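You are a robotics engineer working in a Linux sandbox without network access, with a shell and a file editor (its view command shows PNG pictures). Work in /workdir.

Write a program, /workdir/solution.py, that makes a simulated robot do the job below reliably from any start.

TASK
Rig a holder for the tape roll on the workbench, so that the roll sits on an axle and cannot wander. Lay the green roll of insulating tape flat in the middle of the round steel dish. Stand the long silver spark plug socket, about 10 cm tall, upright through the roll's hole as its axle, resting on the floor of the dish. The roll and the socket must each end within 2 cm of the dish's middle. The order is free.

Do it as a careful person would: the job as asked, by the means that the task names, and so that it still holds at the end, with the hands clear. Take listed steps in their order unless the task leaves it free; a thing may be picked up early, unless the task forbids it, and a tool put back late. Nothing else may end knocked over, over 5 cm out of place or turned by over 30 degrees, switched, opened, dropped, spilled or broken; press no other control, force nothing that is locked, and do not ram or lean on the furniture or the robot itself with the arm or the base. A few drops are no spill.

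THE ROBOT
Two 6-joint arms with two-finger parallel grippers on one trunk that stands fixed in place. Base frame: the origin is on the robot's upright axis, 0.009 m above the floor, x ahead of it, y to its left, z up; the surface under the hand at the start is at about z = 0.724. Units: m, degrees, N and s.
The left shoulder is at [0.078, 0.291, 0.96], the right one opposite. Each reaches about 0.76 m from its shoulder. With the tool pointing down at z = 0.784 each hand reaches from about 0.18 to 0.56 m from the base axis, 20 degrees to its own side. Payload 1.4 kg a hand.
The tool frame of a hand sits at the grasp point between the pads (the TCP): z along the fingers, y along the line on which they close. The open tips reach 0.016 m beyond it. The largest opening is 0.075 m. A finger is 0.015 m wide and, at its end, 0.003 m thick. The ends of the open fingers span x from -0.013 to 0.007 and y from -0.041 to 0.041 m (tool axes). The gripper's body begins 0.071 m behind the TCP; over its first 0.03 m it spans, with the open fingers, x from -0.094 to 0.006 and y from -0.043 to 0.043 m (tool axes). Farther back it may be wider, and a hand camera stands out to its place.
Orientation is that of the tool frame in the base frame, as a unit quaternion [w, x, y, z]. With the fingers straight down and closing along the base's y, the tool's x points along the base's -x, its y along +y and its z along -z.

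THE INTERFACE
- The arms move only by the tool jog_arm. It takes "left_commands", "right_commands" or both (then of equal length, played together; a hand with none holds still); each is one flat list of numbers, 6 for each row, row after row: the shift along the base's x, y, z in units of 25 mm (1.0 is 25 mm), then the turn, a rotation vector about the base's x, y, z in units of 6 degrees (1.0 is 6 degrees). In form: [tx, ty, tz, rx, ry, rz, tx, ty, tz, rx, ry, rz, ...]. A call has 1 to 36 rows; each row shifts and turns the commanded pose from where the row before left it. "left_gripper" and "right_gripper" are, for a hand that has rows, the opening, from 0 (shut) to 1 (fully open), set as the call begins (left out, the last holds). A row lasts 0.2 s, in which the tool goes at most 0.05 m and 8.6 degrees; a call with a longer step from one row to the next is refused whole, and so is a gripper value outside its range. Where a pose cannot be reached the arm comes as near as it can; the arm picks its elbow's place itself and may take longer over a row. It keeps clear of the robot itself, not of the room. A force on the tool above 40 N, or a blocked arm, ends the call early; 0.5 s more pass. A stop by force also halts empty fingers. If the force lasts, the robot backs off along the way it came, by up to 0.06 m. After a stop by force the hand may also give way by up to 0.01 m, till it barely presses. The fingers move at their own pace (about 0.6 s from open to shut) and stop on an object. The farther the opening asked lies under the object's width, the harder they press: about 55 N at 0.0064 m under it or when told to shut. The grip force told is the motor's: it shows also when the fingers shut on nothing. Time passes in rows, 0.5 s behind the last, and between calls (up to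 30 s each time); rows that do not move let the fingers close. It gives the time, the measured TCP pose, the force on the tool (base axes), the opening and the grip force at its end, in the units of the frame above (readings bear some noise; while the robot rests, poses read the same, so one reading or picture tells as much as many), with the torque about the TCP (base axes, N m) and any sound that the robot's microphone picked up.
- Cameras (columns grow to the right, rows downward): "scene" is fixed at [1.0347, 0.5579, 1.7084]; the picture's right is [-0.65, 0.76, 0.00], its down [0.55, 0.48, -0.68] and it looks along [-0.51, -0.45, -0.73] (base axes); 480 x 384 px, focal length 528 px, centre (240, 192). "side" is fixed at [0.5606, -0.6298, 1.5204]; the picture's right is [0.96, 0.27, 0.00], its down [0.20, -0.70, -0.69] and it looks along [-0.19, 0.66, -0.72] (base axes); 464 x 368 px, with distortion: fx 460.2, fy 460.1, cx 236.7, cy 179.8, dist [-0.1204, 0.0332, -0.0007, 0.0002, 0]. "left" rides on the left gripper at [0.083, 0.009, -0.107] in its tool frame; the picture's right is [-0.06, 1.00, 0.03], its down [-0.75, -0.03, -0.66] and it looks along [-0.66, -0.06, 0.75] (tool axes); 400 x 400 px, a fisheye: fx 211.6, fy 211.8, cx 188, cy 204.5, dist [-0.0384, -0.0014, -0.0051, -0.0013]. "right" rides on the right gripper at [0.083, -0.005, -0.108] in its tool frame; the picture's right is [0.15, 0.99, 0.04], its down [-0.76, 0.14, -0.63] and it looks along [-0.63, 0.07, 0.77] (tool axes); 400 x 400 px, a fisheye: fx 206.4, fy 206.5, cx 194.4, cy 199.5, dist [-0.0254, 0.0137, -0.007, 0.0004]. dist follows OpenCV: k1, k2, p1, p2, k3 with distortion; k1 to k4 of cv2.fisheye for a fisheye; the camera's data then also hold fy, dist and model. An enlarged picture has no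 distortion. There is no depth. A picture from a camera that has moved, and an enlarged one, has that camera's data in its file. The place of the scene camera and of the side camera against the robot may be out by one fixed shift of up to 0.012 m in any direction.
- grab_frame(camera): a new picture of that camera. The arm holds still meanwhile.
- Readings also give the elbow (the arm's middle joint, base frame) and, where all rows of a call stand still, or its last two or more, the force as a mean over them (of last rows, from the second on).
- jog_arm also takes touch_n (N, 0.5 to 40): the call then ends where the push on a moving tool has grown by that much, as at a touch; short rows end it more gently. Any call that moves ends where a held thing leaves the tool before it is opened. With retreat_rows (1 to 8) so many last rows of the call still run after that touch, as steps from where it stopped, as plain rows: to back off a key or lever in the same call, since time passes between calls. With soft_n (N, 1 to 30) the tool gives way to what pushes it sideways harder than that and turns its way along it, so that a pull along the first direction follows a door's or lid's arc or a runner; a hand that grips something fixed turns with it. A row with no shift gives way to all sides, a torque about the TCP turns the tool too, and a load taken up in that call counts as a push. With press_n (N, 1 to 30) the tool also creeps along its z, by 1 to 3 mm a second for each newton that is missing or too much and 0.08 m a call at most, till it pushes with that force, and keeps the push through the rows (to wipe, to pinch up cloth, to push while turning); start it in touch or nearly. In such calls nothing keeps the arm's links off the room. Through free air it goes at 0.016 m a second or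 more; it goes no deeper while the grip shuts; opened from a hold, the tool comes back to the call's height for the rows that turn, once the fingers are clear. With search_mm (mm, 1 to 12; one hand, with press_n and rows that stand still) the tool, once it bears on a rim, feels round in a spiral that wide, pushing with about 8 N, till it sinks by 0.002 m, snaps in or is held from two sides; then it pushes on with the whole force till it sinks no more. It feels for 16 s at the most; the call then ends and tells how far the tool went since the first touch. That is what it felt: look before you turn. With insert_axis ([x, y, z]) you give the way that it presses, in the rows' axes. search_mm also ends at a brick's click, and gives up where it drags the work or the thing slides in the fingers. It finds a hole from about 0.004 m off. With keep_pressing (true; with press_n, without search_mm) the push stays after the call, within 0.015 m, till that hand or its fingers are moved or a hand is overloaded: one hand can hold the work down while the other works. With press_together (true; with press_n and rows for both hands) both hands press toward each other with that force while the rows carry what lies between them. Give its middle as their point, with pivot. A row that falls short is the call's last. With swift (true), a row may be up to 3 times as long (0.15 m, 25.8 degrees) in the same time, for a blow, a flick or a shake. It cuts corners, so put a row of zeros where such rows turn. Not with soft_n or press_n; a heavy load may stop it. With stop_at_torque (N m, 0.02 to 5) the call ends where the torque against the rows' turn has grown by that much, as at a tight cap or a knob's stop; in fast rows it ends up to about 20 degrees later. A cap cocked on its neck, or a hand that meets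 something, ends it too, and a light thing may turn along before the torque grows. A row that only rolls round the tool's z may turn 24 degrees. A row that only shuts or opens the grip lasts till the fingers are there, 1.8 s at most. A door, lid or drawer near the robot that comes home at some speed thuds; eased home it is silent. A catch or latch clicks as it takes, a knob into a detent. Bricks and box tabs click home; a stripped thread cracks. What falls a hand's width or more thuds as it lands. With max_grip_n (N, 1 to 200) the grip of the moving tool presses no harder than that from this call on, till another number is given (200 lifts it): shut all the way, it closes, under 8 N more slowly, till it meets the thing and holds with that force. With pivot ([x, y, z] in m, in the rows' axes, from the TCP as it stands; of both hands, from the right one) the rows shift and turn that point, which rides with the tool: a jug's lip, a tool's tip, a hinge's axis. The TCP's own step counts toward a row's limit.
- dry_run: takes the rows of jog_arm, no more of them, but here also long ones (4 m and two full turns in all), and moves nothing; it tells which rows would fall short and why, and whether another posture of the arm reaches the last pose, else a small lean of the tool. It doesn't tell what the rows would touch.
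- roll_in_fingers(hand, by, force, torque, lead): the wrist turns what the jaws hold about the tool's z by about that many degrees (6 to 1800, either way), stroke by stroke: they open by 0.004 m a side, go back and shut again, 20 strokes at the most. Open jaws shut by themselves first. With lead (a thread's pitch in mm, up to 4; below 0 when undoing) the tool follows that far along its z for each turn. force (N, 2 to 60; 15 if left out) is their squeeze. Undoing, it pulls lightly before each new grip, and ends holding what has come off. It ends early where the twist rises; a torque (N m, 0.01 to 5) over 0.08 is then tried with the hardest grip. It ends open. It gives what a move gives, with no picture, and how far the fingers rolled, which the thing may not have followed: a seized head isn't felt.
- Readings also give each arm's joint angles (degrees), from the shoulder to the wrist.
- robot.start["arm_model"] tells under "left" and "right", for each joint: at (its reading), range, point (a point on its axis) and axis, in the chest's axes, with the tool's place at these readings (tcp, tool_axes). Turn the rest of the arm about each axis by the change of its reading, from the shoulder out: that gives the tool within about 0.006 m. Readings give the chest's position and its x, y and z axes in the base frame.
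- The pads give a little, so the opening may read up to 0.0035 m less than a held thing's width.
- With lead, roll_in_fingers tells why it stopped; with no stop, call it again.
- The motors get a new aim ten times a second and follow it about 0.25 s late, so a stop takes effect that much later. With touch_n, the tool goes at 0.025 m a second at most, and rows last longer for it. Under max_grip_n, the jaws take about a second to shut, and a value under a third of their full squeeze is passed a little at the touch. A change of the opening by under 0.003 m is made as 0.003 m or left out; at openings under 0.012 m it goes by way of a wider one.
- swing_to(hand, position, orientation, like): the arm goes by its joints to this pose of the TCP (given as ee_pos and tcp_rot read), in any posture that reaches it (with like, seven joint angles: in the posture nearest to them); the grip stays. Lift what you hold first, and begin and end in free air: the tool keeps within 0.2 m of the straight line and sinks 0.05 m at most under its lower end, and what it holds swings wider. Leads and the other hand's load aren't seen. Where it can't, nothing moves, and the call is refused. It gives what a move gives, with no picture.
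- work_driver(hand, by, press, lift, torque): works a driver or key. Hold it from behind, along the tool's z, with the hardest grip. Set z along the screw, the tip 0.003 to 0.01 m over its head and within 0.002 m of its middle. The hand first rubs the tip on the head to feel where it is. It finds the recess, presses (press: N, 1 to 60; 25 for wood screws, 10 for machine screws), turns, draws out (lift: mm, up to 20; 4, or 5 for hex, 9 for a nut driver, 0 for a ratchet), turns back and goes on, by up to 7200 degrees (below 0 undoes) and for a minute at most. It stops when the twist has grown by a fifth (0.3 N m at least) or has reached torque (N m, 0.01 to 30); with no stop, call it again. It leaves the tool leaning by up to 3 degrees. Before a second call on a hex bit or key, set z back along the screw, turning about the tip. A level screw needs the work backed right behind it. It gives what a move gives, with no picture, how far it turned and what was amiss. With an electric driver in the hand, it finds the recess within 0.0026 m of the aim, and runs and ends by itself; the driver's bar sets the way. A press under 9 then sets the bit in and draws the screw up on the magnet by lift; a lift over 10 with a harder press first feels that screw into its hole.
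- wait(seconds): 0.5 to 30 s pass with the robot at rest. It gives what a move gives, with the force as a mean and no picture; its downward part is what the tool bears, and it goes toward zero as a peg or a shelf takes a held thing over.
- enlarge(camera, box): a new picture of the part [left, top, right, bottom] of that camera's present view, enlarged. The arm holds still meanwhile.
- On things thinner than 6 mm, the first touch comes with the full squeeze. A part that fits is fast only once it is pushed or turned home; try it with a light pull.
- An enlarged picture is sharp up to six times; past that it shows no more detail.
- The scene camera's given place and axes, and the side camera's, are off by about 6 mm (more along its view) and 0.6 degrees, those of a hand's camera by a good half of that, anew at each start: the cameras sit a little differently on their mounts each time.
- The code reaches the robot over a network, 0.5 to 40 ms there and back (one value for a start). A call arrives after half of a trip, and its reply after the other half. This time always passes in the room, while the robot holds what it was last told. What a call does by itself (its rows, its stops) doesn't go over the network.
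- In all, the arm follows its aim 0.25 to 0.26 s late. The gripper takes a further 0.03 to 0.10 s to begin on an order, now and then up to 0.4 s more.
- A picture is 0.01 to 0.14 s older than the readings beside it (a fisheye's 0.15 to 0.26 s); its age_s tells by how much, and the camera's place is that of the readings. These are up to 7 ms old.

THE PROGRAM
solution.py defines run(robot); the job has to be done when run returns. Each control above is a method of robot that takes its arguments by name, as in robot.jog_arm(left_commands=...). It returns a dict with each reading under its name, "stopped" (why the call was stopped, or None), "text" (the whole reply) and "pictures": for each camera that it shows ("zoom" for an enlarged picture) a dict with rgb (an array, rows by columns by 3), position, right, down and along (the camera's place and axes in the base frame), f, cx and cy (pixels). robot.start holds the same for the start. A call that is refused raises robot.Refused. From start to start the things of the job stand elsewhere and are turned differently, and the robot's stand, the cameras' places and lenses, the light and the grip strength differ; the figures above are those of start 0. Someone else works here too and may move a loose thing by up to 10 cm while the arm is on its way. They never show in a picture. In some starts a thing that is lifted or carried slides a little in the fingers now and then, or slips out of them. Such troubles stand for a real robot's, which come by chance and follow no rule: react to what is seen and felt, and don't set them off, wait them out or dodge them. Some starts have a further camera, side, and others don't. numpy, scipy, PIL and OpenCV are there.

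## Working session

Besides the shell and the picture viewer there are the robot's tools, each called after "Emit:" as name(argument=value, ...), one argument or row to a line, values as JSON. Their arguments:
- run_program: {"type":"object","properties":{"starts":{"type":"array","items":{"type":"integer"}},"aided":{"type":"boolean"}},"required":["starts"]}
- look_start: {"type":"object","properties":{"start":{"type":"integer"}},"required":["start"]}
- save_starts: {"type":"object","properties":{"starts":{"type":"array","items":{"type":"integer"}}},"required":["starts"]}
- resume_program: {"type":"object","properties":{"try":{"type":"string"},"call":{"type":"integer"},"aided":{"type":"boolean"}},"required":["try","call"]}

Start 0 reads:
clock: 0.0
left_ee_pos: [0.2989, 0.1513, 0.99]
left_tcp_rot: [0.005, 0.001, 1.0, -0.001]
left_contact_force: [0.2, 0.0, 0.0]
left_ft_torque: [0.01, -0.02, -0.01]
left_opening: 0.0751
left_finger_force: 0.2
left_joint angles: [27.9, 9.9, 0.0, 91.4, 78.2, 90.2, 27.8]
left_elbow: [0.1182, 0.269, 1.22]
right_ee_pos: [0.2623, -0.4606, 1.0167]
right_tcp_rot: [0.0, 0.002, 1.0, -0.005]
right_contact_force: [0.1, 0.5, 0.5]
right_ft_torque: [0.02, -0.02, -0.02]
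right_opening: 0.0751
right_finger_force: 0.0
right_joint angles: [-32.8, 4.9, 0.0, 91.1, 83.6, 90.5, -32.7]
right_elbow: [0.0959, -0.3232, 1.2232]
chest position: [0.0001, -0.0, 0.9599]
chest axes: [[1.0, 0.0, 0.0], [0.0, 1.0, 0.0], [0.0, 0.0, 1.0]]
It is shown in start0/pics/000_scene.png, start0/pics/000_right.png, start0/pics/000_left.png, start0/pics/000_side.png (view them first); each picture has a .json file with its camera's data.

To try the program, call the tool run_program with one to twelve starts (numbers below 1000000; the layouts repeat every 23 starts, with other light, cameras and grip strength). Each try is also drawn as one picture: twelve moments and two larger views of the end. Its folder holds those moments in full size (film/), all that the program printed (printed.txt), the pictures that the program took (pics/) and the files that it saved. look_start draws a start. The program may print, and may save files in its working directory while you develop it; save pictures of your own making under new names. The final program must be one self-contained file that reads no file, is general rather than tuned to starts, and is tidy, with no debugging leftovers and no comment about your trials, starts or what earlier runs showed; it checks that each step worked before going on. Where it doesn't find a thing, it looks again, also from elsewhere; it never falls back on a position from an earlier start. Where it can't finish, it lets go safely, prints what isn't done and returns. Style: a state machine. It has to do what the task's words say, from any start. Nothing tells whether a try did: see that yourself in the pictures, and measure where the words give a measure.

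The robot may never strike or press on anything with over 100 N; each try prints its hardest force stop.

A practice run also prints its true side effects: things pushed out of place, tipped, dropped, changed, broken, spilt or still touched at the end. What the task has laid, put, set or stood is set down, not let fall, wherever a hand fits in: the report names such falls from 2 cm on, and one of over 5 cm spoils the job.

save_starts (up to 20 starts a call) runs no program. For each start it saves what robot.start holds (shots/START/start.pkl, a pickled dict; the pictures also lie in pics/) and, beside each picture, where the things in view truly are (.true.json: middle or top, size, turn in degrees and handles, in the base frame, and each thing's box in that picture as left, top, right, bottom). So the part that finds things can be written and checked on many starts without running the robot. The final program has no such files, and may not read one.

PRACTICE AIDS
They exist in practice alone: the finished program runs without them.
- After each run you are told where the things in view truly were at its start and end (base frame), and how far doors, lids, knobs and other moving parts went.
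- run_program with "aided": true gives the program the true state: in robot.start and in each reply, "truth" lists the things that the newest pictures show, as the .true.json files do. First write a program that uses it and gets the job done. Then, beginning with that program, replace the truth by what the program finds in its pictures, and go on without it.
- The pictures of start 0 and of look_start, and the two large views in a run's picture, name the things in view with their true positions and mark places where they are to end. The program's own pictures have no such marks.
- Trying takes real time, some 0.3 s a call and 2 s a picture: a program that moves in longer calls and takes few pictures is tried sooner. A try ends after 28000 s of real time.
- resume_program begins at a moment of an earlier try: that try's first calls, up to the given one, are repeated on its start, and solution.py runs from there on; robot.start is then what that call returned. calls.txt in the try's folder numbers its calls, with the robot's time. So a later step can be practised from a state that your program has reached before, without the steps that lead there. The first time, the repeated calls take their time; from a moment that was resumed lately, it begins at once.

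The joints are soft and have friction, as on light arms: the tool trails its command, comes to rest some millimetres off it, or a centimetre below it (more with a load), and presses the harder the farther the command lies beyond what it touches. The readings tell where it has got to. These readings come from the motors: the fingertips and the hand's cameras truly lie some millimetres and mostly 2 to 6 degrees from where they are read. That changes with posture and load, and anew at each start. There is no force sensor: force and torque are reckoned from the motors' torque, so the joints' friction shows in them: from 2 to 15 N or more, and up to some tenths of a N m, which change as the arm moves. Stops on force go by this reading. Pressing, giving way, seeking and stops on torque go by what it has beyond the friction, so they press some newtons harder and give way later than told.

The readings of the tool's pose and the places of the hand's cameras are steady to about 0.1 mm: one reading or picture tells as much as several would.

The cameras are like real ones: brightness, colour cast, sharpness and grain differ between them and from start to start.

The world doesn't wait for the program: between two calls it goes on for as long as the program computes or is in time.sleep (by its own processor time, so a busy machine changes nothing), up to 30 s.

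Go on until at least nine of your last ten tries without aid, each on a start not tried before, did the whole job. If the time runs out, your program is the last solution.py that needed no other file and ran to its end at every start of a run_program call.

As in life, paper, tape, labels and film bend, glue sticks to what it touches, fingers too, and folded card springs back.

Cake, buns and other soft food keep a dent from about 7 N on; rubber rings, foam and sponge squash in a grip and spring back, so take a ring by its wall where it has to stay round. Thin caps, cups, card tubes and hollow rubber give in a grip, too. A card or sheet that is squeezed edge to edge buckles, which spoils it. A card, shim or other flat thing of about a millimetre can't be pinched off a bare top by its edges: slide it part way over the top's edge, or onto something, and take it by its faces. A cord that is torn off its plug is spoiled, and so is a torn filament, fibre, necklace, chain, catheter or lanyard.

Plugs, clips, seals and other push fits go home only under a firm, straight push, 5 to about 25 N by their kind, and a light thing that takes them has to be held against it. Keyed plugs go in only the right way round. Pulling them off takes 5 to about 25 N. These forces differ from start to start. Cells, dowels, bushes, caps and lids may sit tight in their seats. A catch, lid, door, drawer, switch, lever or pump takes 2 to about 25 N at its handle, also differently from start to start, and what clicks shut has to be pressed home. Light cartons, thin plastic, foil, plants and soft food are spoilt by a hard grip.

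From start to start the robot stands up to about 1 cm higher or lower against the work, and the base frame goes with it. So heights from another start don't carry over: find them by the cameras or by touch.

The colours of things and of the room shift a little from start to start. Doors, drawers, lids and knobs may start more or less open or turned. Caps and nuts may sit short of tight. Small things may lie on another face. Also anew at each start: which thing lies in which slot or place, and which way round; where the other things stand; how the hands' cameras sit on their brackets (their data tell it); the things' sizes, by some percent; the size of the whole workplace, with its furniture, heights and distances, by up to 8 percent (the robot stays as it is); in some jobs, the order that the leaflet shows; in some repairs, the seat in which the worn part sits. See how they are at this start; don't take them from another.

```bash
cd /workdir; ls -laR . | head -50; for f in start0/pics/*.json; do echo $f; cat $f; echo; done; nproc; python3 -c "import cv2, scipy, numpy; print(cv2.__version__, scipy.__version__, numpy.__version__)"
```

```text
.:
total 16
drwxr-xr-x  4 agent agent 4096 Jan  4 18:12 .
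drwxr-xr-x 22 root  root  4096 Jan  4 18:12 ..
drwxr-xr-x  2 agent agent 4096 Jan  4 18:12 pics
drwxr-xr-x  3 agent agent 4096 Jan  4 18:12 start0

./pics:
total 8
drwxr-xr-x 2 agent agent 4096 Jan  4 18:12 .
drwxr-xr-x 4 agent agent 4096 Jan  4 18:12 ..

./start0:
total 12
drwxr-xr-x 3 agent agent 4096 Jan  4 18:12 .
drwxr-xr-x 4 agent agent 4096 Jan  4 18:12 ..
drwxr-xr-x 2 agent agent 4096 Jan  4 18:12 pics

./start0/pics:
total 1032
drwxr-xr-x 2 agent agent   4096 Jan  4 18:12 .
drwxr-xr-x 3 agent agent   4096 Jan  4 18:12 ..
-rw-r--r-- 1 agent agent    279 Jan  1  1970 000_left.json
-rw-r--r-- 1 agent agent 221863 Jan  1  1970 000_left.png
-rw-r--r-- 1 agent agent    274 Jan  1  1970 000_right.json
-rw-r--r-- 1 agent agent 235932 Jan  1  1970 000_right.png
-rw-r--r-- 1 agent agent    198 Jan  1  1970 000_scene.json
-rw-r--r-- 1 agent agent 303847 Jan  1  1970 000_scene.png
-rw-r--r-- 1 agent agent    276 Jan  1  1970 000_side.json
-rw-r--r-- 1 agent agent 258780 Jan  1  1970 000_side.png
start0/pics/000_left.json
{"position": [0.2157, 0.1599, 1.0971], "right": [0.0607, 0.9978, -0.0267], "down": [0.7431, -0.0274, 0.6686], "along": [0.6664, -0.0606, -0.7431], "f": 211.6, "cx": 188.0, "cy": 204.5, "fy": 211.8, "dist": [-0.0384, -0.0014, -0.0051, -0.0013], "model": "fisheye", "age_s": 0.194}
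start0/pics/000_right.json
{"position": [0.1781, -0.464, 1.1244], "right": [-0.1457, 0.9883, -0.046], "down": [0.7606, 0.1416, 0.6335], "along": [0.6326, 0.0574, -0.7724], "f": 206.4, "cx": 194.4, "cy": 199.5, "fy": 206.5, "dist": [-0.0254, 0.0137, -0.007, 0.0004], "model": "fisheye", "age_s": 0.229}
start0/pics/000_scene.json
{"position": [1.0347, 0.5579, 1.7084], "right": [-0.6543, 0.7562, 0.0], "down": [0.5539, 0.4792, -0.6808], "along": [-0.5149, -0.4455, -0.7324], "f": 527.5, "cx": 240.0, "cy": 192.0, "age_s": 0.036}
start0/pics/000_side.json
{"position": [0.5606, -0.6298, 1.5204], "right": [0.962, 0.2729, 0.0], "down": [0.1973, -0.6955, -0.6909], "along": [-0.1885, 0.6647, -0.7229], "f": 460.2, "cx": 236.7, "cy": 179.8, "fy": 460.1, "dist": [-0.1204, 0.0332, -0.0007, 0.0002, 0], "model": "radial", "age_s": 0.047}
2
4.12.0 1.16.1 2.3.5
```

View /workdir/start0/pics/000_scene.png

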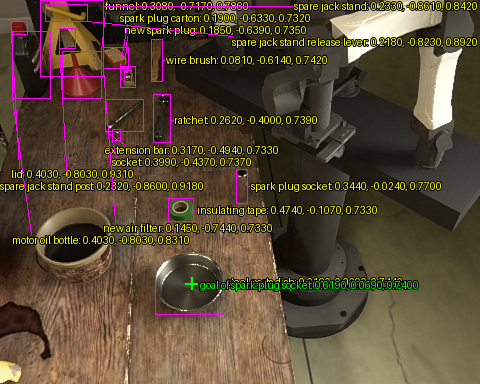

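View /workdir/start0/pics/000_right.png

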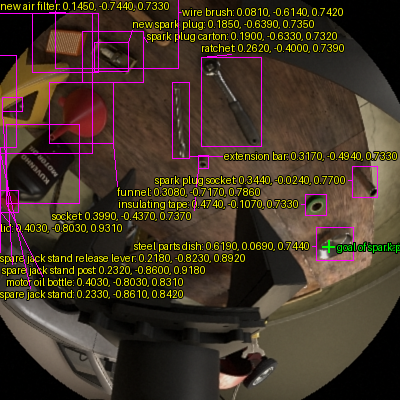

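View /workdir/start0/pics/000_left.png

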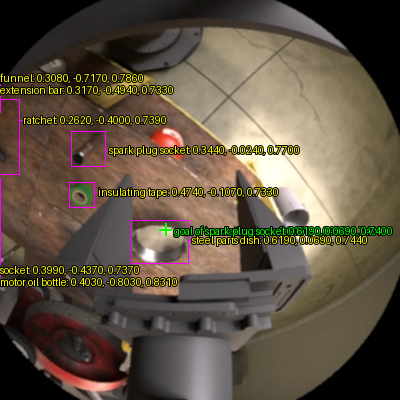

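View /workdir/start0/pics/000_side.png

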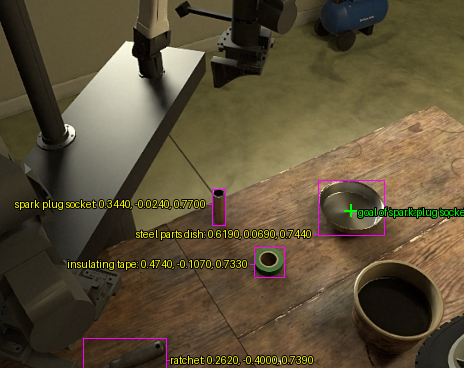

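Emit:
save_starts(
  starts=[0,1,2,3,4,5,6,7,8,9,10,11,12,13,14,15,16,17,18,19],
)

```text
shots/0: start.pkl, pics/000_scene.true.json, pics/000_right.true.json, pics/000_left.true.json, pics/000_side.true.json
shots/1: start.pkl, pics/000_scene.true.json, pics/000_right.true.json, pics/000_left.true.json, pics/000_side.true.json
shots/2: start.pkl, pics/000_scene.true.json, pics/000_right.true.json, pics/000_left.true.json, pics/000_side.true.json
shots/3: start.pkl, pics/000_scene.true.json, pics/000_right.true.json, pics/000_left.true.json, pics/000_side.true.json
shots/4: start.pkl, pics/000_scene.true.json, pics/000_right.true.json, pics/000_left.true.json, pics/000_side.true.json
shots/5: start.pkl, pics/000_scene.true.json, pics/000_right.true.json, pics/000_left.true.json, pics/000_side.true.json
shots/6: start.pkl, pics/000_scene.true.json, pics/000_right.true.json, pics/000_left.true.json, pics/000_side.true.json
shots/7: start.pkl, pics/000_scene.true.json, pics/000_right.true.json, pics/000_left.true.json, pics/000_side.true.json
shots/8: start.pkl, pics/000_scene.true.json, pics/000_right.true.json, pics/000_left.true.json, pics/000_side.true.json
shots/9: start.pkl, pics/000_scene.true.json, pics/000_right.true.json, pics/000_left.true.json, pics/000_side.true.json
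shots/10: start.pkl, pics/000_scene.true.json, pics/000_right.true.json, pics/000_left.true.json, pics/000_side.true.json
shots/11: start.pkl, pics/000_scene.true.json, pics/000_right.true.json, pics/000_left.true.json, pics/000_side.true.json
shots/12: start.pkl, pics/000_scene.true.json, pics/000_right.true.json, pics/000_left.true.json, pics/000_side.true.json
shots/13: start.pkl, pics/000_scene.true.json, pics/000_right.true.json, pics/000_left.true.json, pics/000_side.true.json
shots/14: start.pkl, pics/000_scene.true.json, pics/000_right.true.json, pics/000_left.true.json, pics/000_side.true.json
shots/15: start.pkl, pics/000_scene.true.json, pics/000_right.true.json, pics/000_left.true.json, pics/000_side.true.json
shots/16: start.pkl, pics/000_scene.true.json, pics/000_right.true.json, pics/000_left.true.json, pics/000_side.true.json
shots/17: start.pkl, pics/000_scene.true.json, pics/000_right.true.json, pics/000_left.true.json, pics/000_side.true.json
shots/18: start.pkl, pics/000_scene.true.json, pics/000_right.true.json, pics/000_left.true.json, pics/000_side.true.json
shots/19: start.pkl, pics/000_scene.true.json, pics/000_right.true.json, pics/000_left.true.json, pics/000_side.true.json
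```

Emit:
save_starts(
  starts=[20,21,22,23,24,25,26,27,28,29,30,31,32,33,34,35,36,37,38,39],
)

```text
shots/20: start.pkl, pics/000_scene.true.json, pics/000_right.true.json, pics/000_left.true.json, pics/000_side.true.json
shots/21: start.pkl, pics/000_scene.true.json, pics/000_right.true.json, pics/000_left.true.json, pics/000_side.true.json
shots/22: start.pkl, pics/000_scene.true.json, pics/000_right.true.json, pics/000_left.true.json, pics/000_side.true.json
shots/23: start.pkl, pics/000_scene.true.json, pics/000_right.true.json, pics/000_left.true.json, pics/000_side.true.json
shots/24: start.pkl, pics/000_scene.true.json, pics/000_right.true.json, pics/000_left.true.json, pics/000_side.true.json
shots/25: start.pkl, pics/000_scene.true.json, pics/000_right.true.json, pics/000_left.true.json, pics/000_side.true.json
shots/26: start.pkl, pics/000_scene.true.json, pics/000_right.true.json, pics/000_left.true.json, pics/000_side.true.json
shots/27: start.pkl, pics/000_scene.true.json, pics/000_right.true.json, pics/000_left.true.json, pics/000_side.true.json
shots/28: start.pkl, pics/000_scene.true.json, pics/000_right.true.json, pics/000_left.true.json, pics/000_side.true.json
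shots/29: start.pkl, pics/000_scene.true.json, pics/000_right.true.json, pics/000_left.true.json, pics/000_side.true.json
shots/30: start.pkl, pics/000_scene.true.json, pics/000_right.true.json, pics/000_left.true.json, pics/000_side.true.json
shots/31: start.pkl, pics/000_scene.true.json, pics/000_right.true.json, pics/000_left.true.json, pics/000_side.true.json
shots/32: start.pkl, pics/000_scene.true.json, pics/000_right.true.json, pics/000_left.true.json, pics/000_side.true.json
shots/33: start.pkl, pics/000_scene.true.json, pics/000_right.true.json, pics/000_left.true.json, pics/000_side.true.json
shots/34: start.pkl, pics/000_scene.true.json, pics/000_right.true.json, pics/000_left.true.json, pics/000_side.true.json
shots/35: start.pkl, pics/000_scene.true.json, pics/000_right.true.json, pics/000_left.true.json, pics/000_side.true.json
shots/36: start.pkl, pics/000_scene.true.json, pics/000_right.true.json, pics/000_left.true.json, pics/000_side.true.json
shots/37: start.pkl, pics/000_scene.true.json, pics/000_right.true.json, pics/000_left.true.json, pics/000_side.true.json
shots/38: start.pkl, pics/000_scene.true.json, pics/000_right.true.json, pics/000_left.true.json, pics/000_side.true.json
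shots/39: start.pkl, pics/000_scene.true.json, pics/000_right.true.json, pics/000_left.true.json, pics/000_side.true.json
```

```bash
cd /workdir; ls -R shots/0; cat shots/0/pics/000_scene.true.json; python3 -c "
import pickle
d=pickle.load(open('shots/0/start.pkl','rb'))
for k,v in d.items():
    if k=='pictures':
        for c,p in v.items(): print(c,{a:(b if a!='rgb' else b.shape) for a,b in p.items()})
    else: print(k,repr(v))
"
```

```text
shots/0:
pics
start.pkl

shots/0/pics:
000_left.json
000_left.png
000_left.true.json
000_right.json
000_right.png
000_right.true.json
000_scene.json
000_scene.png
000_scene.true.json
000_side.json
000_side.png
000_side.true.json
{"time_s": 0.0, "things": [{"name": "insulating tape", "centre": [0.474, -0.107, 0.733], "size": [0.06, 0.06, 0.018], "yaw": 21.0, "tilt": 0, "foot_top_z": [0.724, 0.742], "box": [168, 198, 193, 221]}, {"name": "steel parts dish", "centre": [0.619, 0.069, 0.744], "size": [0.145, 0.141, 0.04], "yaw": 29.0, "tilt": 0, "foot_top_z": [0.724, 0.764], "box": [155, 253, 223, 314]}, {"name": "spark plug socket", "centre": [0.344, -0.024, 0.77], "size": [0.028, 0.027, 0.092], "yaw": -142.0, "tilt": 0, "foot_top_z": [0.724, 0.816], "box": [236, 169, 247, 203]}, {"name": "ratchet", "centre": [0.262, -0.4, 0.739], "size": [0.195, 0.033, 0.032], "yaw": -139.0, "tilt": 0, "foot_top_z": [0.724, 0.755], "handles": [[0.301, -0.366, 0.735]], "box": [153, 94, 170, 142]}, {"name": "extension bar", "centre": [0.317, -0.494, 0.733], "size": [0.156, 0.019, 0.019], "yaw": -170.0, "tilt": 0, "foot_top_z": [0.724, 0.743], "box": [105, 99, 143, 131]}, {"name": "socket", "centre": [0.399, -0.437, 0.737], "size": [0.02, 0.018, 0.027], "yaw": -102.0, "tilt": 0, "foot_top_z": [0.724, 0.751], "box": [112, 129, 120, 140]}, {"name": "new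 spark plug", "centre": [0.185, -0.639, 0.735], "size": [0.023, 0.02, 0.048], "yaw": -33.0, "tilt": 99, "foot_top_z": [0.722, 0.749], "box": [124, 70, 131, 81]}, {"name": "spark plug carton", "centre": [0.19, -0.633, 0.732], "size": [0.088, 0.033, 0.017], "yaw": -123.0, "tilt": 0, "foot_top_z": [0.724, 0.74], "box": [120, 66, 135, 87]}, {"name": "funnel", "centre": [0.308, -0.717, 0.786], "size": [0.136, 0.116, 0.124], "yaw": -117.0, "tilt": 0, "foot_top_z": [0.724, 0.848], "box": [62, 51, 101, 98]}, {"name": "lid", "centre": [0.403, -0.803, 0.931], "size": [0.038, 0.038, 0.021], "yaw": -139.0, "tilt": 0, "foot_top_z": [0.921, 0.942], "box": [11, 21, 27, 34]}, {"name": "wire brush", "centre": [0.081, -0.614, 0.742], "size": [0.238, 0.027, 0.036], "yaw": -135.0, "tilt": 0, "foot_top_z": [0.724, 0.76], "handles": [[0.129, -0.566, 0.753]], "box": [151, 39, 162, 81]}, {"name": "spare jack stand release lever", "centre": [0.218, -0.823, 0.892], "handles": [[0.177, -0.82, 0.875]], "moves": "turns", "axis": [0.58, 0.81, 0.0], "pivot": [0.257, -0.878, 0.923], "now": -0.0, "shut_open": [0.0, 48.0], "box": [45, 4, 87, 21]}, {"name": "spare jack stand post", "centre": [0.232, -0.86, 0.918], "handles": [[0.233, -0.861, 0.993]], "moves": "slides", "axis": [0.0, 0.0, 1.0], "now": -0.0, "shut_open": [0.0, 0.127], "box": [59, 28, 75, 48]}, {"name": "new air filter", "centre": [0.145, -0.744, 0.733], "size": [0.087, 0.05, 0.019], "yaw": -106.0, "tilt": 0, "foot_top_z": [0.724, 0.743], "box": [103, 47, 128, 68]}, {"name": "motor oil bottle", "centre": [0.403, -0.803, 0.831], "size": [0.113, 0.056, 0.215], "yaw": -139.0, "tilt": 0, "foot_top_z": [0.724, 0.938], "box": [12, 31, 50, 98]}, {"name": "spare jack stand", "centre": [0.233, -0.861, 0.842], "size": [0.177, 0.195, 0.236], "yaw": -126.0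, "tilt": 0, "foot_top_z": [0.724, 0.96], "box": [40, 0, 103, 76]}]}stopped None
text 'clock: 0.0\nleft_ee_pos: [0.2989, 0.1513, 0.99]\nleft_tcp_rot: [0.005, 0.001, 1.0, -0.001]\nleft_contact_force: [0.2, 0.0, 0.0]\nleft_ft_torque: [0.01, -0.02, -0.01]\nleft_opening: 0.0751\nleft_finger_force: 0.2\nleft_joint angles: [27.9, 9.9, 0.0, 91.4, 78.2, 90.2, 27.8]\nleft_elbow: [0.1182, 0.269, 1.22]\nright_ee_pos: [0.2623, -0.4606, 1.0167]\nright_tcp_rot: [0.0, 0.002, 1.0, -0.005]\nright_contact_force: [0.1, 0.5, 0.5]\nright_ft_torque: [0.02, -0.02, -0.02]\nright_opening: 0.0751\nright_finger_force: 0.0\nright_joint angles: [-32.8, 4.9, 0.0, 91.1, 83.6, 90.5, -32.7]\nright_elbow: [0.0959, -0.3232, 1.2232]\nchest position: [0.0001, -0.0, 0.9599]\nchest axes: [[1.0, 0.0, 0.0], [0.0, 1.0, 0.0], [0.0, 0.0, 1.0]]'
clock 0.0
left_ee_pos [0.2989, 0.1513, 0.99]
left_tcp_rot [0.005, 0.001, 1.0, -0.001]
left_contact_force [0.2, 0.0, 0.0]
left_ft_torque [0.01, -0.02, -0.01]
left_opening 0.0751
left_finger_force 0.2
left_joint angles [27.9, 9.9, 0.0, 91.4, 78.2, 90.2, 27.8]
left_elbow [0.1182, 0.269, 1.22]
right_ee_pos [0.2623, -0.4606, 1.0167]
right_tcp_rot [0.0, 0.002, 1.0, -0.005]
right_contact_force [0.1, 0.5, 0.5]
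right_ft_torque [0.02, -0.02, -0.02]
right_opening 0.0751
right_finger_force 0.0
right_joint angles [-32.8, 4.9, 0.0, 91.1, 83.6, 90.5, -32.7]
right_elbow [0.0959, -0.3232, 1.2232]
chest position [0.0001, -0.0, 0.9599]
chest axes [[1.0, 0.0, 0.0], [0.0, 1.0, 0.0], [0.0, 0.0, 1.0]]
scene {'position': array([1.0347, 0.5579, 1.7084]), 'right': array([-0.6543,  0.7562,  0.    ]), 'down': array([ 0.5539,  0.4792, -0.6808]), 'along': array([-0.5149, -0.4455, -0.7324]), 'f': 527.5, 'cx': 240.0, 'cy': 192.0, 'age_s': 0.036, 'rgb': (384, 480, 3)}
right {'position': array([ 0.1781, -0.464 ,  1.1244]), 'right': array([-0.1457,  0.9883, -0.046 ]), 'down': array([0.7606, 0.1416, 0.6335]), 'along': array([ 0.6326,  0.0574, -0.7724]), 'f': 206.4, 'cx': 194.4, 'cy': 199.5, 'fy': 206.5, 'dist': array([-0.0254,  0.0137, -0.007 ,  0.0004]), 'model': 'fisheye', 'age_s': 0.229, 'rgb': (400, 400, 3)}
left {'position': array([0.2157, 0.1599, 1.0971]), 'right': array([ 0.0607,  0.9978, -0.0267]), 'down': array([ 0.7431, -0.0274,  0.6686]), 'along': array([ 0.6664, -0.0606, -0.7431]), 'f': 211.6, 'cx': 188.0, 'cy': 204.5, 'fy': 211.8, 'dist': array([-0.0384, -0.0014, -0.0051, -0.0013]), 'model': 'fisheye', 'age_s': 0.194, 'rgb': (400, 400, 3)}
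side {'position': array([ 0.5606, -0.6298,  1.5204]), 'right': array([0.962 , 0.2729, 0.    ]), 'down': array([ 0.1973, -0.6955, -0.6909]), 'along': array([-0.1885,  0.6647, -0.7229]), 'f': 460.2, 'cx': 236.7, 'cy': 179.8, 'fy': 460.1, 'dist': array([-0.1204,  0.0332, -0.0007,  0.0002,  0.    ]), 'model': 'radial', 'age_s': 0.047, 'rgb': (368, 464, 3)}
arm_model {'left': {'at': [27.86, 9.92, 0.0, 91.35, 78.18, 90.23, 27.8], 'range': [[-148.0, 173.0], [-88.0, 118.0], [0.0, 0.0], [2.0, 175.0], [-88.0, 88.0], [2.0, 178.0], [-118.0, 118.0]], 'point': [[0.06, 0.3, -0.0409], [0.0777, 0.2906, 0.0], [0.0777, 0.2906, 0.0], [0.1179, 0.2694, 0.2601], [0.3407, 0.1516, 0.271], [0.3762, 0.1329, 0.1973], [0.3417, 0.1513, 0.1617]], 'axis': [[0.0, 0.0, -1.0], [0.4673, 0.8841, 0.0], [0.0, 0.0, 0.0], [0.4673, 0.8841, 0.0], [0.4673, 0.8841, 0.0], [0.8841, -0.4673, 0.0094], [-0.0102, 0.0009, 0.9999]], 'slides': [False, False, False, False, False, False, False], 'tcp': [0.299, 0.1512, 0.0302], 'tool_axes': [[-0.9999, 0.001, -0.0102], [0.001, 1.0, -0.0009], [0.0102, -0.0009, -0.9999]]}, 'right': {'at': [-32.82, 4.95, 0.0, 91.07, 83.64, 90.54, -32.66], 'range': [[-148.0, 173.0], [-88.0, 118.0], [0.0, 0.0], [2.0, 175.0], [-88.0, 88.0], [2.0, 178.0], [-118.0, 118.0]], 'point': [[0.06, -0.3, -0.0409], [0.0768, -0.3108, 0.0], [0.0768, -0.3108, 0.0], [0.096, -0.3232, 0.263], [0.306, -0.4586, 0.297], [0.3395, -0.4803, 0.2232], [0.3063, -0.4593, 0.1877]], 'axis': [[0.0, 0.0, 1.0], [0.542, 0.8403, 0.0], [0.0, 0.0, 0.0], [0.542, 0.8403, 0.0], [0.542, 0.8403, 0.0], [-0.8403, 0.542, -0.006], [-0.0001, -0.0111, -0.9999]], 'slides': [False, False, False, False, False, False, False], 'tcp': [0.2623, -0.4606, 0.0567], 'tool_axes': [[-1.0, 0.0029, 0.0], [0.0029, 0.9999, -0.0111], [-0.0001, -0.0111, -0.9999]]}}
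```

```bash
cd /workdir; mkdir -p dev; cat > dev/common.py <<'E'
import pickle, json, glob, os, numpy as np
def load(s):
    d=pickle.load(open(f'/workdir/shots/{s}/start.pkl','rb'))
    T={}
    for f in glob.glob(f'/workdir/shots/{s}/pics/*.true.json'):
        cam=os.path.basename(f)[4:-10]
        for t in json.load(open(f))['things']:
            T.setdefault(t['name'],dict(t,boxes={}))['boxes'][cam]=t['box']
    return d,T
E
cd dev; python3 -c "
from common import *
names=set()
for s in range(40):
    d,T=load(s); names|=set(T)
    print(s,list(d['pictures']),d['left_ee_pos'],d['right_ee_pos'],d['pictures']['scene']['position'],d['pictures'].get('side',{}).get('position'))
    for n in ['insulating tape','steel parts dish','spark plug socket']:
        t=T.get(n)
        print('    ',n[:8],t and (t['centre'],t['size'],t['tilt'],t['foot_top_z'],sorted(t['boxes'])))
print(names)
"
```

```text
Traceback (most recent call last):
  File "<string>", line 5, in <module>
    d,T=load(s); names|=set(T)
        ~~~~^^^
  File "/workdir/dev/common.py", line 8, in load
    T.setdefault(t['name'],dict(t,boxes={}))['boxes'][cam]=t['box']
                                                           ~^^^^^^^
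KeyError: 'box'
```

```bash
cd /workdir/dev; sed -i "s/t\['box'\]/t.get('box')/" common.py; python3 -c "
from common import *
names=set()
for s in range(40):
    d,T=load(s); names|=set(T)
    print(s,list(d['pictures']),d['left_ee_pos'],d['right_ee_pos'],d['pictures']['scene']['position'],d['pictures'].get('side',{}).get('position'))
    for n in ['insulating tape','steel parts dish','spark plug socket']:
        t=T.get(n)
        print('    ',n[:8],t and (t['centre'],t['size'],t['tilt'],t['foot_top_z'],''.join(k[:2]+' ' for k in sorted(t['boxes']) if t['boxes'][k])))
print(names)
"
```

```text
0 ['scene', 'right', 'left', 'side'] [0.2989, 0.1513, 0.99] [0.2623, -0.4606, 1.0167] [1.0347 0.5579 1.7084] [ 0.5606 -0.6298  1.5204]
     insulati ([0.474, -0.107, 0.733], [0.06, 0.06, 0.018], 0, [0.724, 0.742], 'le ri sc si ')
     steel pa ([0.619, 0.069, 0.744], [0.145, 0.141, 0.04], 0, [0.724, 0.764], 'le ri sc si ')
     spark pl ([0.344, -0.024, 0.77], [0.028, 0.027, 0.092], 0, [0.724, 0.816], 'le ri sc si ')
1 ['scene', 'right', 'left', 'side'] [0.3145, 0.1139, 0.9535] [0.2624, -0.4653, 1.0053] [ 0.9041 -0.5113  1.4807] [0.3923 0.5676 1.481 ]
     insulati ([0.533, -0.176, 0.717], [0.058, 0.058, 0.018], 0, [0.709, 0.726], 'le ri sc si ')
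     steel pa ([0.713, 0.066, 0.728], [0.14, 0.137, 0.039], 0, [0.709, 0.748], 'le ri sc si ')
     spark pl ([0.567, 0.029, 0.753], [0.027, 0.026, 0.09], 0, [0.709, 0.798], 'le ri sc si ')
2 ['scene', 'right', 'left', 'side'] [0.3082, 0.3152, 1.0069] [0.307, -0.3849, 0.9504] [ 0.8061 -0.5111  1.4795] [ 1.3982 -0.1062  1.6704]
     insulati ([0.378, -0.043, 0.743], [0.06, 0.06, 0.018], 0, [0.734, 0.752], 'le ri sc si ')
     steel pa ([0.665, 0.316, 0.754], [0.146, 0.142, 0.041], 0, [0.734, 0.775], 'le ri sc si ')
     spark pl ([0.475, 0.215, 0.78], [0.028, 0.027, 0.093], 0, [0.734, 0.827], 'le ri sc si ')
3 ['scene', 'right', 'left', 'side'] [0.2822, 0.1807, 1.0063] [0.2816, -0.4359, 1.0039] [0.8128 0.3634 1.6208] [ 0.1491 -0.5373  1.6217]
     insulati ([0.556, -0.095, 0.788], [0.064, 0.064, 0.02], 0, [0.778, 0.798], 'ri sc si ')
     steel pa ([0.613, 0.174, 0.8], [0.155, 0.151, 0.043], 0, [0.778, 0.821], 'le ri sc si ')
     spark pl ([0.477, 0.039, 0.828], [0.03, 0.029, 0.099], 0, [0.778, 0.877], 'le ri sc si ')
4 ['scene', 'right', 'left', 'side'] [0.2282, 0.1492, 1.034] [0.3971, -0.3008, 0.8843] [0.7642 0.4224 1.4733] [ 0.6622 -0.5292  1.4735]
     insulati ([0.536, -0.149, 0.813], [0.066, 0.066, 0.02], 0, [0.803, 0.823], 'le ri sc si ')
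     steel pa ([0.456, 0.184, 0.825], [0.159, 0.155, 0.045], 0, [0.803, 0.848], 'le ri sc si ')
     spark pl ([0.517, -0.036, 0.854], [0.031, 0.03, 0.102], 0, [0.803, 0.905], 'ri sc si ')
5 ['scene', 'right', 'left', 'side'] [0.3013, 0.1416, 1.0102] [0.2585, -0.0894, 1.0108] [ 0.5916 -0.5807  1.3242] [ 1.0229 -0.0238  1.3236]
     insulati ([0.369, -0.039, 0.79], [0.064, 0.064, 0.02], 0, [0.78, 0.8], 'le ri sc si ')
     steel pa ([0.57, 0.074, 0.802], [0.156, 0.152, 0.044], 0, [0.78, 0.824], 'le ri sc si ')
     spark pl ([0.428, 0.064, 0.83], [0.03, 0.029, 0.1], 0, [0.78, 0.88], 'le sc si ')
6 ['scene', 'right', 'left', 'side'] [0.3962, 0.3017, 0.885] [0.3938, -0.2992, 0.8845] [ 0.2509 -0.4085  1.6102] [0.333  0.4305 1.6113]
     insulati ([0.46, -0.049, 0.812], [0.066, 0.066, 0.02], 0, [0.802, 0.822], 'le ri sc si ')
     steel pa ([0.661, -0.013, 0.824], [0.159, 0.155, 0.045], 0, [0.802, 0.847], 'le ri sc si ')
     spark pl ([0.431, 0.038, 0.853], [0.03, 0.03, 0.102], 0, [0.802, 0.904], 'le ri sc si ')
7 ['scene', 'right', 'left', 'side'] [0.3052, 0.3002, 1.0129] [0.1576, -0.5368, 1.0131] [-0.0314 -0.8294  1.6997] [0.9587 0.1295 1.7009]
     insulati ([0.426, -0.753, 0.794], [0.065, 0.065, 0.02], 0, [0.784, 0.804], 'ri sc si ')
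     steel pa ([0.634, -0.35, 0.806], [0.157, 0.153, 0.044], 0, [0.784, 0.828], 'le ri sc si ')
     spark pl ([0.335, -0.578, 0.834], [0.03, 0.029, 0.1], 0, [0.784, 0.884], 'ri sc si ')
8 ['scene', 'right', 'left', 'side'] [0.2704, 0.2866, 1.0219] [0.3967, -0.3027, 0.8841] [ 0.9271 -0.0504  1.6786] [0.8403 0.6191 1.5798]
     insulati ([0.503, 0.251, 0.802], [0.065, 0.065, 0.02], 0, [0.792, 0.812], 'le ri sc si ')
     steel pa ([0.519, 0.466, 0.814], [0.158, 0.154, 0.044], 0, [0.792, 0.836], 'le sc si ')
     spark pl ([0.402, 0.373, 0.842], [0.03, 0.029, 0.101], 0, [0.792, 0.893], 'le sc si ')
9 ['scene', 'right', 'left', 'side'] [0.2942, 0.1619, 1.0065] [0.3049, -0.1329, 1.0062] [ 0.7799 -0.3532  1.5788] [1.1455 0.2577 1.8315]
     insulati ([0.391, -0.116, 0.788], [0.064, 0.064, 0.02], 0, [0.778, 0.798], 'le ri sc si ')
     steel pa ([0.686, 0.07, 0.8], [0.154, 0.15, 0.043], 0, [0.778, 0.821], 'le ri sc si ')
     spark pl ([0.475, 0.048, 0.828], [0.03, 0.029, 0.099], 0, [0.778, 0.877], 'le ri sc si ')
10 ['scene', 'right', 'left', 'side'] [0.2923, 0.1591, 1.0295] [0.3965, -0.3028, 0.8842] [0.602  0.6184 1.387 ] [ 0.5467 -0.5288  1.5781]
     insulati ([0.703, -0.047, 0.807], [0.066, 0.066, 0.02], 0, [0.797, 0.817], 'le ri sc si ')
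     steel pa ([0.564, 0.153, 0.819], [0.159, 0.155, 0.045], 0, [0.797, 0.841], 'le ri sc si ')
     spark pl ([0.412, 0.109, 0.848], [0.03, 0.03, 0.102], 0, [0.797, 0.899], 'le ri sc si ')
11 ['scene', 'right', 'left', 'side'] [0.3111, 0.354, 0.9904] [0.2725, 0.0136, 0.926] [ 0.5969 -0.1239  1.5364] [0.0972 0.7255 1.554 ]
     insulati ([0.283, 0.191, 0.719], [0.059, 0.059, 0.018], 0, [0.71, 0.728], 'le ri sc si ')
     steel pa ([0.528, 0.531, 0.729], [0.142, 0.138, 0.04], 0, [0.71, 0.749], 'le ri sc si ')
     spark pl ([0.254, 0.347, 0.755], [0.027, 0.026, 0.091], 0, [0.71, 0.8], 'le ri sc si ')
12 ['scene', 'right', 'left', 'side'] [0.3934, 0.3029, 0.8902] [0.3973, -0.3019, 0.8843] [0.5969 0.6984 1.7018] [1.3516 0.225  1.8495]
     insulati ([0.544, 0.054, 0.828], [0.067, 0.067, 0.021], 0, [0.818, 0.838], 'le ri sc si ')
     steel pa ([0.485, 0.489, 0.841], [0.162, 0.158, 0.045], 0, [0.818, 0.863], 'le sc si ')
     spark pl ([0.536, 0.271, 0.87], [0.031, 0.03, 0.104], 0, [0.818, 0.922], 'le ri sc si ')
13 ['scene', 'right', 'left', 'side'] [0.3143, 0.2373, 0.9832] [0.3144, -0.1112, 0.9445] [1.0621 0.3404 1.2207] [ 0.9326 -0.3533  1.2374]
     insulati ([0.491, 0.091, 0.708], [0.057, 0.057, 0.018], 0, [0.699, 0.717], 'le ri sc si ')
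     steel pa ([0.684, 0.127, 0.719], [0.138, 0.135, 0.039], 0, [0.699, 0.738], 'le ri sc si ')
     spark pl ([0.559, 0.041, 0.743], [0.026, 0.026, 0.089], 0, [0.699, 0.788], 'ri sc si ')
14 ['scene', 'right', 'left', 'side'] [0.3589, 0.1669, 0.9455] [0.2709, -0.453, 0.9685] [ 0.7731 -0.522   1.498 ] [0.4741 0.6542 1.3323]
     insulati ([0.523, -0.206, 0.714], [0.058, 0.058, 0.018], 0, [0.705, 0.723], 'le sc si ')
     steel pa ([0.552, 0.167, 0.724], [0.14, 0.136, 0.039], 0, [0.705, 0.744], 'le ri sc si ')
     spark pl ([0.503, -0.017, 0.75], [0.027, 0.026, 0.089], 0, [0.705, 0.794], 'le ri sc si ')
15 ['scene', 'right', 'left', 'side'] [0.2607, 0.2952, 0.9848] [0.2709, 0.0258, 0.9128] [-0.0944  0.7984  1.3211] [0.8427 0.1798 1.5054]
     insulati ([0.445, 0.197, 0.706], [0.057, 0.057, 0.018], 0, [0.698, 0.715], 'le ri sc si ')
     steel pa ([0.516, 0.591, 0.717], [0.139, 0.135, 0.039], 0, [0.698, 0.736], 'le ri sc si ')
     spark pl ([0.357, 0.343, 0.742], [0.027, 0.026, 0.089], 0, [0.698, 0.786], 'le ri sc si ')
16 ['scene', 'right', 'left', 'side'] [0.2972, 0.155, 1.0234] [0.2784, -0.4451, 0.9832] [0.5377 0.5063 1.5075] [ 0.637  -0.6042  1.5086]
     insulati ([0.502, -0.232, 0.752], [0.06, 0.06, 0.018], 0, [0.743, 0.761], 'le ri sc si ')
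     steel pa ([0.517, 0.195, 0.763], [0.145, 0.141, 0.04], 0, [0.743, 0.783], 'le ri sc si ')
     spark pl ([0.38, 0.028, 0.789], [0.028, 0.027, 0.093], 0, [0.743, 0.835], 'le ri sc si ')
17 ['scene', 'right', 'left', 'side'] [0.2608, 0.0828, 0.9978] [0.2609, -0.4679, 1.0033] [ 0.3073 -0.6028  1.5845] [ 0.9444 -0.1882  1.5941]
     insulati ([0.52, -0.257, 0.727], [0.058, 0.058, 0.018], 0, [0.718, 0.736], 'le ri sc si ')
     steel pa ([0.727, 0.09, 0.738], [0.14, 0.137, 0.039], 0, [0.718, 0.757], 'le ri sc si ')
     spark pl ([0.572, 0.03, 0.763], [0.027, 0.026, 0.09], 0, [0.718, 0.808], 'le ri sc si ')
18 ['scene', 'right', 'left', 'side'] [0.3522, 0.1799, 0.9501] [0.3512, -0.4948, 0.9527] [ 0.5152 -0.5677  1.6381] [0.6399 0.4814 1.6363]
     insulati ([0.656, -0.102, 0.74], [0.06, 0.06, 0.018], 0, [0.731, 0.75], 'le ri sc si ')
     steel pa ([0.695, 0.172, 0.752], [0.144, 0.14, 0.04], 0, [0.731, 0.772], 'le ri sc si ')
     spark pl ([0.467, 0.03, 0.777], [0.028, 0.027, 0.092], 0, [0.731, 0.824], 'le ri sc si ')
19 ['scene', 'right', 'left', 'side'] [0.2504, 0.1084, 1.0167] [0.2503, -0.4778, 1.0151] [1.2602 0.0103 1.3925] [ 0.9323 -0.7686  1.3813]
     insulati ([0.736, -0.28, 0.797], [0.064, 0.064, 0.02], 0, [0.787, 0.807], 'ri sc si ')
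     steel pa ([0.598, 0.136, 0.809], [0.155, 0.151, 0.043], 0, [0.787, 0.831], 'le ri sc si ')
     spark pl ([0.533, -0.179, 0.837], [0.03, 0.029, 0.099], 0, [0.787, 0.887], 'sc si ')
20 ['scene', 'right', 'left', 'side'] [0.3122, 0.1133, 0.967] [0.3192, -0.0987, 0.9671] [1.0858 0.0083 1.4122] [ 0.4973 -0.914   1.6379]
     insulati ([0.359, -0.02, 0.755], [0.06, 0.06, 0.019], 0, [0.746, 0.764], 'le ri sc si ')
     steel pa ([0.672, -0.014, 0.766], [0.146, 0.143, 0.041], 0, [0.746, 0.787], 'le ri sc si ')
     spark pl ([0.483, 0.084, 0.792], [0.028, 0.027, 0.094], 0, [0.746, 0.839], 'le ri sc si ')
21 ['scene', 'right', 'left', 'side'] [0.3096, 0.324, 1.0053] [0.3986, -0.3025, 0.885] [-0.3323  0.8788  1.79  ] [1.052  0.4775 1.5676]
     insulati ([0.288, 0.221, 0.788], [0.064, 0.064, 0.019], 0, [0.778, 0.797], 'le sc si ')
     steel pa ([0.525, 0.578, 0.799], [0.154, 0.15, 0.043], 0, [0.778, 0.821], 'le ri sc si ')
     spark pl ([0.291, 0.312, 0.827], [0.029, 0.029, 0.099], 0, [0.778, 0.876], 'le sc si ')
22 ['scene', 'right', 'left', 'side'] [0.3622, 0.1584, 0.9431] [0.3077, -0.1288, 0.9693] [ 0.1395 -0.595   1.3074] [ 1.0272 -0.276   1.3073]
     insulati ([0.411, -0.159, 0.732], [0.06, 0.06, 0.018], 0, [0.723, 0.741], 'le ri sc si ')
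     steel pa ([0.621, 0.133, 0.743], [0.145, 0.141, 0.04], 0, [0.723, 0.763], 'le ri sc si ')
     spark pl ([0.525, -0.018, 0.769], [0.028, 0.027, 0.093], 0, [0.723, 0.815], 'le ri sc si ')
23 ['scene', 'right', 'left', 'side'] [0.3168, 0.1104, 0.9436] [0.3516, -0.1768, 0.943] [0.9807 0.2526 1.3877] [ 0.8448 -0.404   1.3878]
     insulati ([0.474, -0.107, 0.733], [0.06, 0.06, 0.018], 0, [0.724, 0.742], 'le ri sc si ')
     steel pa ([0.619, 0.069, 0.744], [0.145, 0.141, 0.04], 0, [0.724, 0.764], 'le ri sc si ')
     spark pl ([0.344, -0.024, 0.77], [0.028, 0.027, 0.092], 0, [0.724, 0.816], 'le ri sc si ')
24 ['scene', 'right', 'left', 'side'] [0.312, 0.1209, 0.9661] [0.2628, -0.4657, 1.0094] [ 0.8855 -0.4689  1.524 ] [0.762  0.3265 1.5923]
     insulati ([0.533, -0.176, 0.717], [0.058, 0.058, 0.018], 0, [0.709, 0.726], 'le ri sc si ')
     steel pa ([0.713, 0.066, 0.728], [0.14, 0.137, 0.039], 0, [0.709, 0.748], 'le ri sc si ')
     spark pl ([0.567, 0.029, 0.753], [0.027, 0.026, 0.09], 0, [0.709, 0.798], 'le ri sc si ')
25 ['scene', 'right', 'left', 'side'] [0.2588, 0.2964, 0.9832] [0.307, -0.3844, 0.95] [ 1.1244 -0.0968  1.4389] [0.8939 0.7624 1.8725]
     insulati ([0.378, -0.043, 0.743], [0.06, 0.06, 0.018], 0, [0.734, 0.752], 'le ri sc si ')
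     steel pa ([0.665, 0.316, 0.754], [0.146, 0.142, 0.041], 0, [0.734, 0.775], 'le ri sc si ')
     spark pl ([0.475, 0.215, 0.78], [0.028, 0.027, 0.093], 0, [0.734, 0.827], 'le ri sc si ')
26 ['scene', 'right', 'left', 'side'] [0.2823, 0.1818, 1.0063] [0.2813, -0.4354, 1.004] [ 0.7976 -0.4364  1.6111] [0.931  0.1956 1.6104]
     insulati ([0.556, -0.096, 0.788], [0.064, 0.064, 0.02], 0, [0.778, 0.798], 'ri sc si ')
     steel pa ([0.613, 0.173, 0.8], [0.155, 0.151, 0.043], 0, [0.778, 0.821], 'le ri sc si ')
     spark pl ([0.478, 0.038, 0.828], [0.03, 0.029, 0.099], 0, [0.778, 0.877], 'le ri sc si ')
27 ['scene', 'right', 'left', 'side'] [0.3934, 0.3017, 0.8892] [0.3973, -0.3028, 0.8846] [ 0.6375 -0.4363  1.559 ] [0.703  0.3917 1.5591]
     insulati ([0.536, -0.149, 0.813], [0.066, 0.066, 0.02], 0, [0.803, 0.823], 'le ri sc si ')
     steel pa ([0.456, 0.184, 0.825], [0.159, 0.155, 0.045], 0, [0.803, 0.848], 'le ri sc si ')
     spark pl ([0.517, -0.036, 0.854], [0.031, 0.03, 0.102], 0, [0.803, 0.905], 'le ri sc si ')
28 ['scene', 'right', 'left', 'side'] [0.3026, 0.1434, 1.0098] [0.259, -0.0894, 1.0105] [ 0.8692 -0.493   1.7853] [ 1.0116e+00 -1.3000e-03  1.3449e+00]
     insulati ([0.369, -0.039, 0.79], [0.064, 0.064, 0.02], 0, [0.78, 0.8], 'le ri sc si ')
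     steel pa ([0.57, 0.074, 0.802], [0.156, 0.152, 0.044], 0, [0.78, 0.824], 'le ri sc si ')
     spark pl ([0.428, 0.064, 0.83], [0.03, 0.029, 0.1], 0, [0.78, 0.88], 'le sc si ')
29 ['scene', 'right', 'left', 'side'] [0.3958, 0.2996, 0.8846] [0.3938, -0.3009, 0.8845] [0.9463 0.3624 1.4637] [ 0.8376 -0.4877  1.4629]
     insulati ([0.46, -0.049, 0.812], [0.066, 0.066, 0.02], 0, [0.802, 0.822], 'le ri sc si ')
     steel pa ([0.661, -0.013, 0.824], [0.159, 0.155, 0.045], 0, [0.802, 0.847], 'le ri sc si ')
     spark pl ([0.431, 0.038, 0.853], [0.03, 0.03, 0.102], 0, [0.802, 0.904], 'le ri sc si ')
30 ['scene', 'right', 'left', 'side'] [0.3052, 0.3002, 1.0123] [0.1577, -0.5391, 1.0127] [ 0.114  -0.9975  1.6053] [ 1.1543 -0.2021  1.6067]
     insulati ([0.426, -0.753, 0.794], [0.065, 0.065, 0.02], 0, [0.784, 0.804], 'ri sc si ')
     steel pa ([0.634, -0.35, 0.806], [0.157, 0.153, 0.044], 0, [0.784, 0.828], 'le ri sc si ')
     spark pl ([0.335, -0.578, 0.834], [0.03, 0.029, 0.1], 0, [0.784, 0.884], 'ri sc si ')
31 ['scene', 'right', 'left', 'side'] [0.2502, 0.3732, 1.0221] [0.397, -0.3028, 0.8845] [ 0.3104 -0.5403  1.5584] [1.0741 0.0342 1.5594]
     insulati ([0.503, 0.251, 0.802], [0.065, 0.065, 0.02], 0, [0.792, 0.812], 'le ri sc si ')
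     steel pa ([0.519, 0.466, 0.814], [0.158, 0.154, 0.044], 0, [0.792, 0.836], 'le sc si ')
     spark pl ([0.402, 0.373, 0.842], [0.03, 0.029, 0.101], 0, [0.792, 0.893], 'le sc si ')
32 ['scene', 'right', 'left', 'side'] [0.293, 0.1601, 1.007] [0.2668, -0.4546, 1.0041] [0.6738 0.4642 1.6429] [ 0.5718 -0.5723  1.644 ]
     insulati ([0.391, -0.116, 0.788], [0.064, 0.064, 0.02], 0, [0.778, 0.798], 'le ri sc si ')
     steel pa ([0.686, 0.07, 0.8], [0.154, 0.15, 0.043], 0, [0.778, 0.821], 'le ri sc si ')
     spark pl ([0.475, 0.048, 0.828], [0.03, 0.029, 0.099], 0, [0.778, 0.877], 'ri sc si ')
33 ['scene', 'right', 'left', 'side'] [0.2925, 0.1599, 1.0295] [0.3964, -0.3011, 0.884] [ 0.7784 -0.5535  1.4652] [ 0.2693 -0.8107  1.7786]
     insulati ([0.703, -0.047, 0.807], [0.066, 0.066, 0.02], 0, [0.797, 0.817], 'le ri sc si ')
     steel pa ([0.564, 0.153, 0.819], [0.159, 0.155, 0.045], 0, [0.797, 0.841], 'le ri sc si ')
     spark pl ([0.412, 0.109, 0.848], [0.03, 0.03, 0.102], 0, [0.797, 0.899], 'le ri sc si ')
34 ['scene', 'right', 'left', 'side'] [0.2603, 0.4036, 0.9529] [0.2676, 0.0459, 0.9586] [-0.1067  0.7149  1.445 ] [0.9979 0.3435 1.3782]
     insulati ([0.283, 0.191, 0.719], [0.059, 0.059, 0.018], 0, [0.71, 0.728], 'le ri sc si ')
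     steel pa ([0.528, 0.531, 0.729], [0.142, 0.138, 0.04], 0, [0.71, 0.749], 'le ri sc si ')
     spark pl ([0.254, 0.347, 0.755], [0.027, 0.026, 0.091], 0, [0.71, 0.8], 'le ri sc si ')
35 ['scene', 'right', 'left', 'side'] [0.3936, 0.3031, 0.8902] [0.3971, -0.3026, 0.8843] [1.3819 0.4276 1.7672] [0.7663 0.7773 1.5547]
     insulati ([0.544, 0.054, 0.828], [0.067, 0.067, 0.021], 0, [0.818, 0.838], 'le ri sc si ')
     steel pa ([0.485, 0.489, 0.841], [0.162, 0.158, 0.045], 0, [0.818, 0.863], 'le sc si ')
     spark pl ([0.536, 0.271, 0.87], [0.031, 0.03, 0.104], 0, [0.818, 0.922], 'le ri sc si ')
36 ['scene', 'right', 'left', 'side'] [0.4007, 0.2192, 0.9133] [0.2676, -0.0455, 0.9348] [1.1238 0.0941 1.2344] [ 0.7607 -0.4891  1.2347]
     insulati ([0.491, 0.091, 0.708], [0.057, 0.057, 0.018], 0, [0.699, 0.717], 'le ri sc si ')
     steel pa ([0.684, 0.127, 0.719], [0.138, 0.135, 0.039], 0, [0.699, 0.738], 'le ri sc si ')
     spark pl ([0.559, 0.041, 0.743], [0.026, 0.026, 0.089], 0, [0.699, 0.788], 'le ri sc si ')
37 ['scene', 'right', 'left', 'side'] [0.2886, 0.1699, 0.993] [0.2709, -0.4535, 0.9985] [ 0.9157 -0.5377  1.8535] [1.0348 0.2381 1.8533]
     insulati ([0.523, -0.206, 0.714], [0.058, 0.058, 0.018], 0, [0.705, 0.723], 'le sc si ')
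     steel pa ([0.552, 0.167, 0.724], [0.14, 0.136, 0.039], 0, [0.705, 0.744], 'le ri sc si ')
     spark pl ([0.503, -0.017, 0.75], [0.027, 0.026, 0.089], 0, [0.705, 0.794], 'ri sc si ')
38 ['scene', 'right', 'left', 'side'] [0.3233, 0.4681, 0.9403] [0.2717, 0.0082, 0.9128] [-0.0318  0.7358  1.436 ] [0.8706 0.3577 1.5175]
     insulati ([0.445, 0.197, 0.706], [0.057, 0.057, 0.018], 0, [0.698, 0.715], 'le ri sc si ')
     steel pa ([0.516, 0.591, 0.717], [0.139, 0.135, 0.039], 0, [0.698, 0.736], 'le ri sc si ')
     spark pl ([0.357, 0.343, 0.742], [0.027, 0.026, 0.089], 0, [0.698, 0.786], 'le ri sc si ')
39 ['scene', 'right', 'left', 'side'] [0.3014, 0.1435, 0.9626] [0.2771, -0.4428, 1.0143] [ 1.0228 -0.8599  1.5106] [1.0379 0.1465 1.364 ]
     insulati ([0.502, -0.232, 0.752], [0.06, 0.06, 0.018], 0, [0.743, 0.761], 'le ri sc si ')
     steel pa ([0.517, 0.195, 0.763], [0.145, 0.141, 0.04], 0, [0.743, 0.783], 'le ri sc si ')
     spark pl ([0.38, 0.028, 0.789], [0.028, 0.027, 0.093], 0, [0.743, 0.835], 'le ri sc si ')
{'socket', 'spark plug socket', 'plastic tub', 'spark plug carton', 'wire brush', 'new air filter', 'steel parts dish', 'motor oil bottle', 'new spark plug', 'ratchet', 'spare jack stand', 'insulating tape', 'spare jack stand release lever', 'funnel', 'lid', 'spare jack stand post', 'extension bar'}
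```

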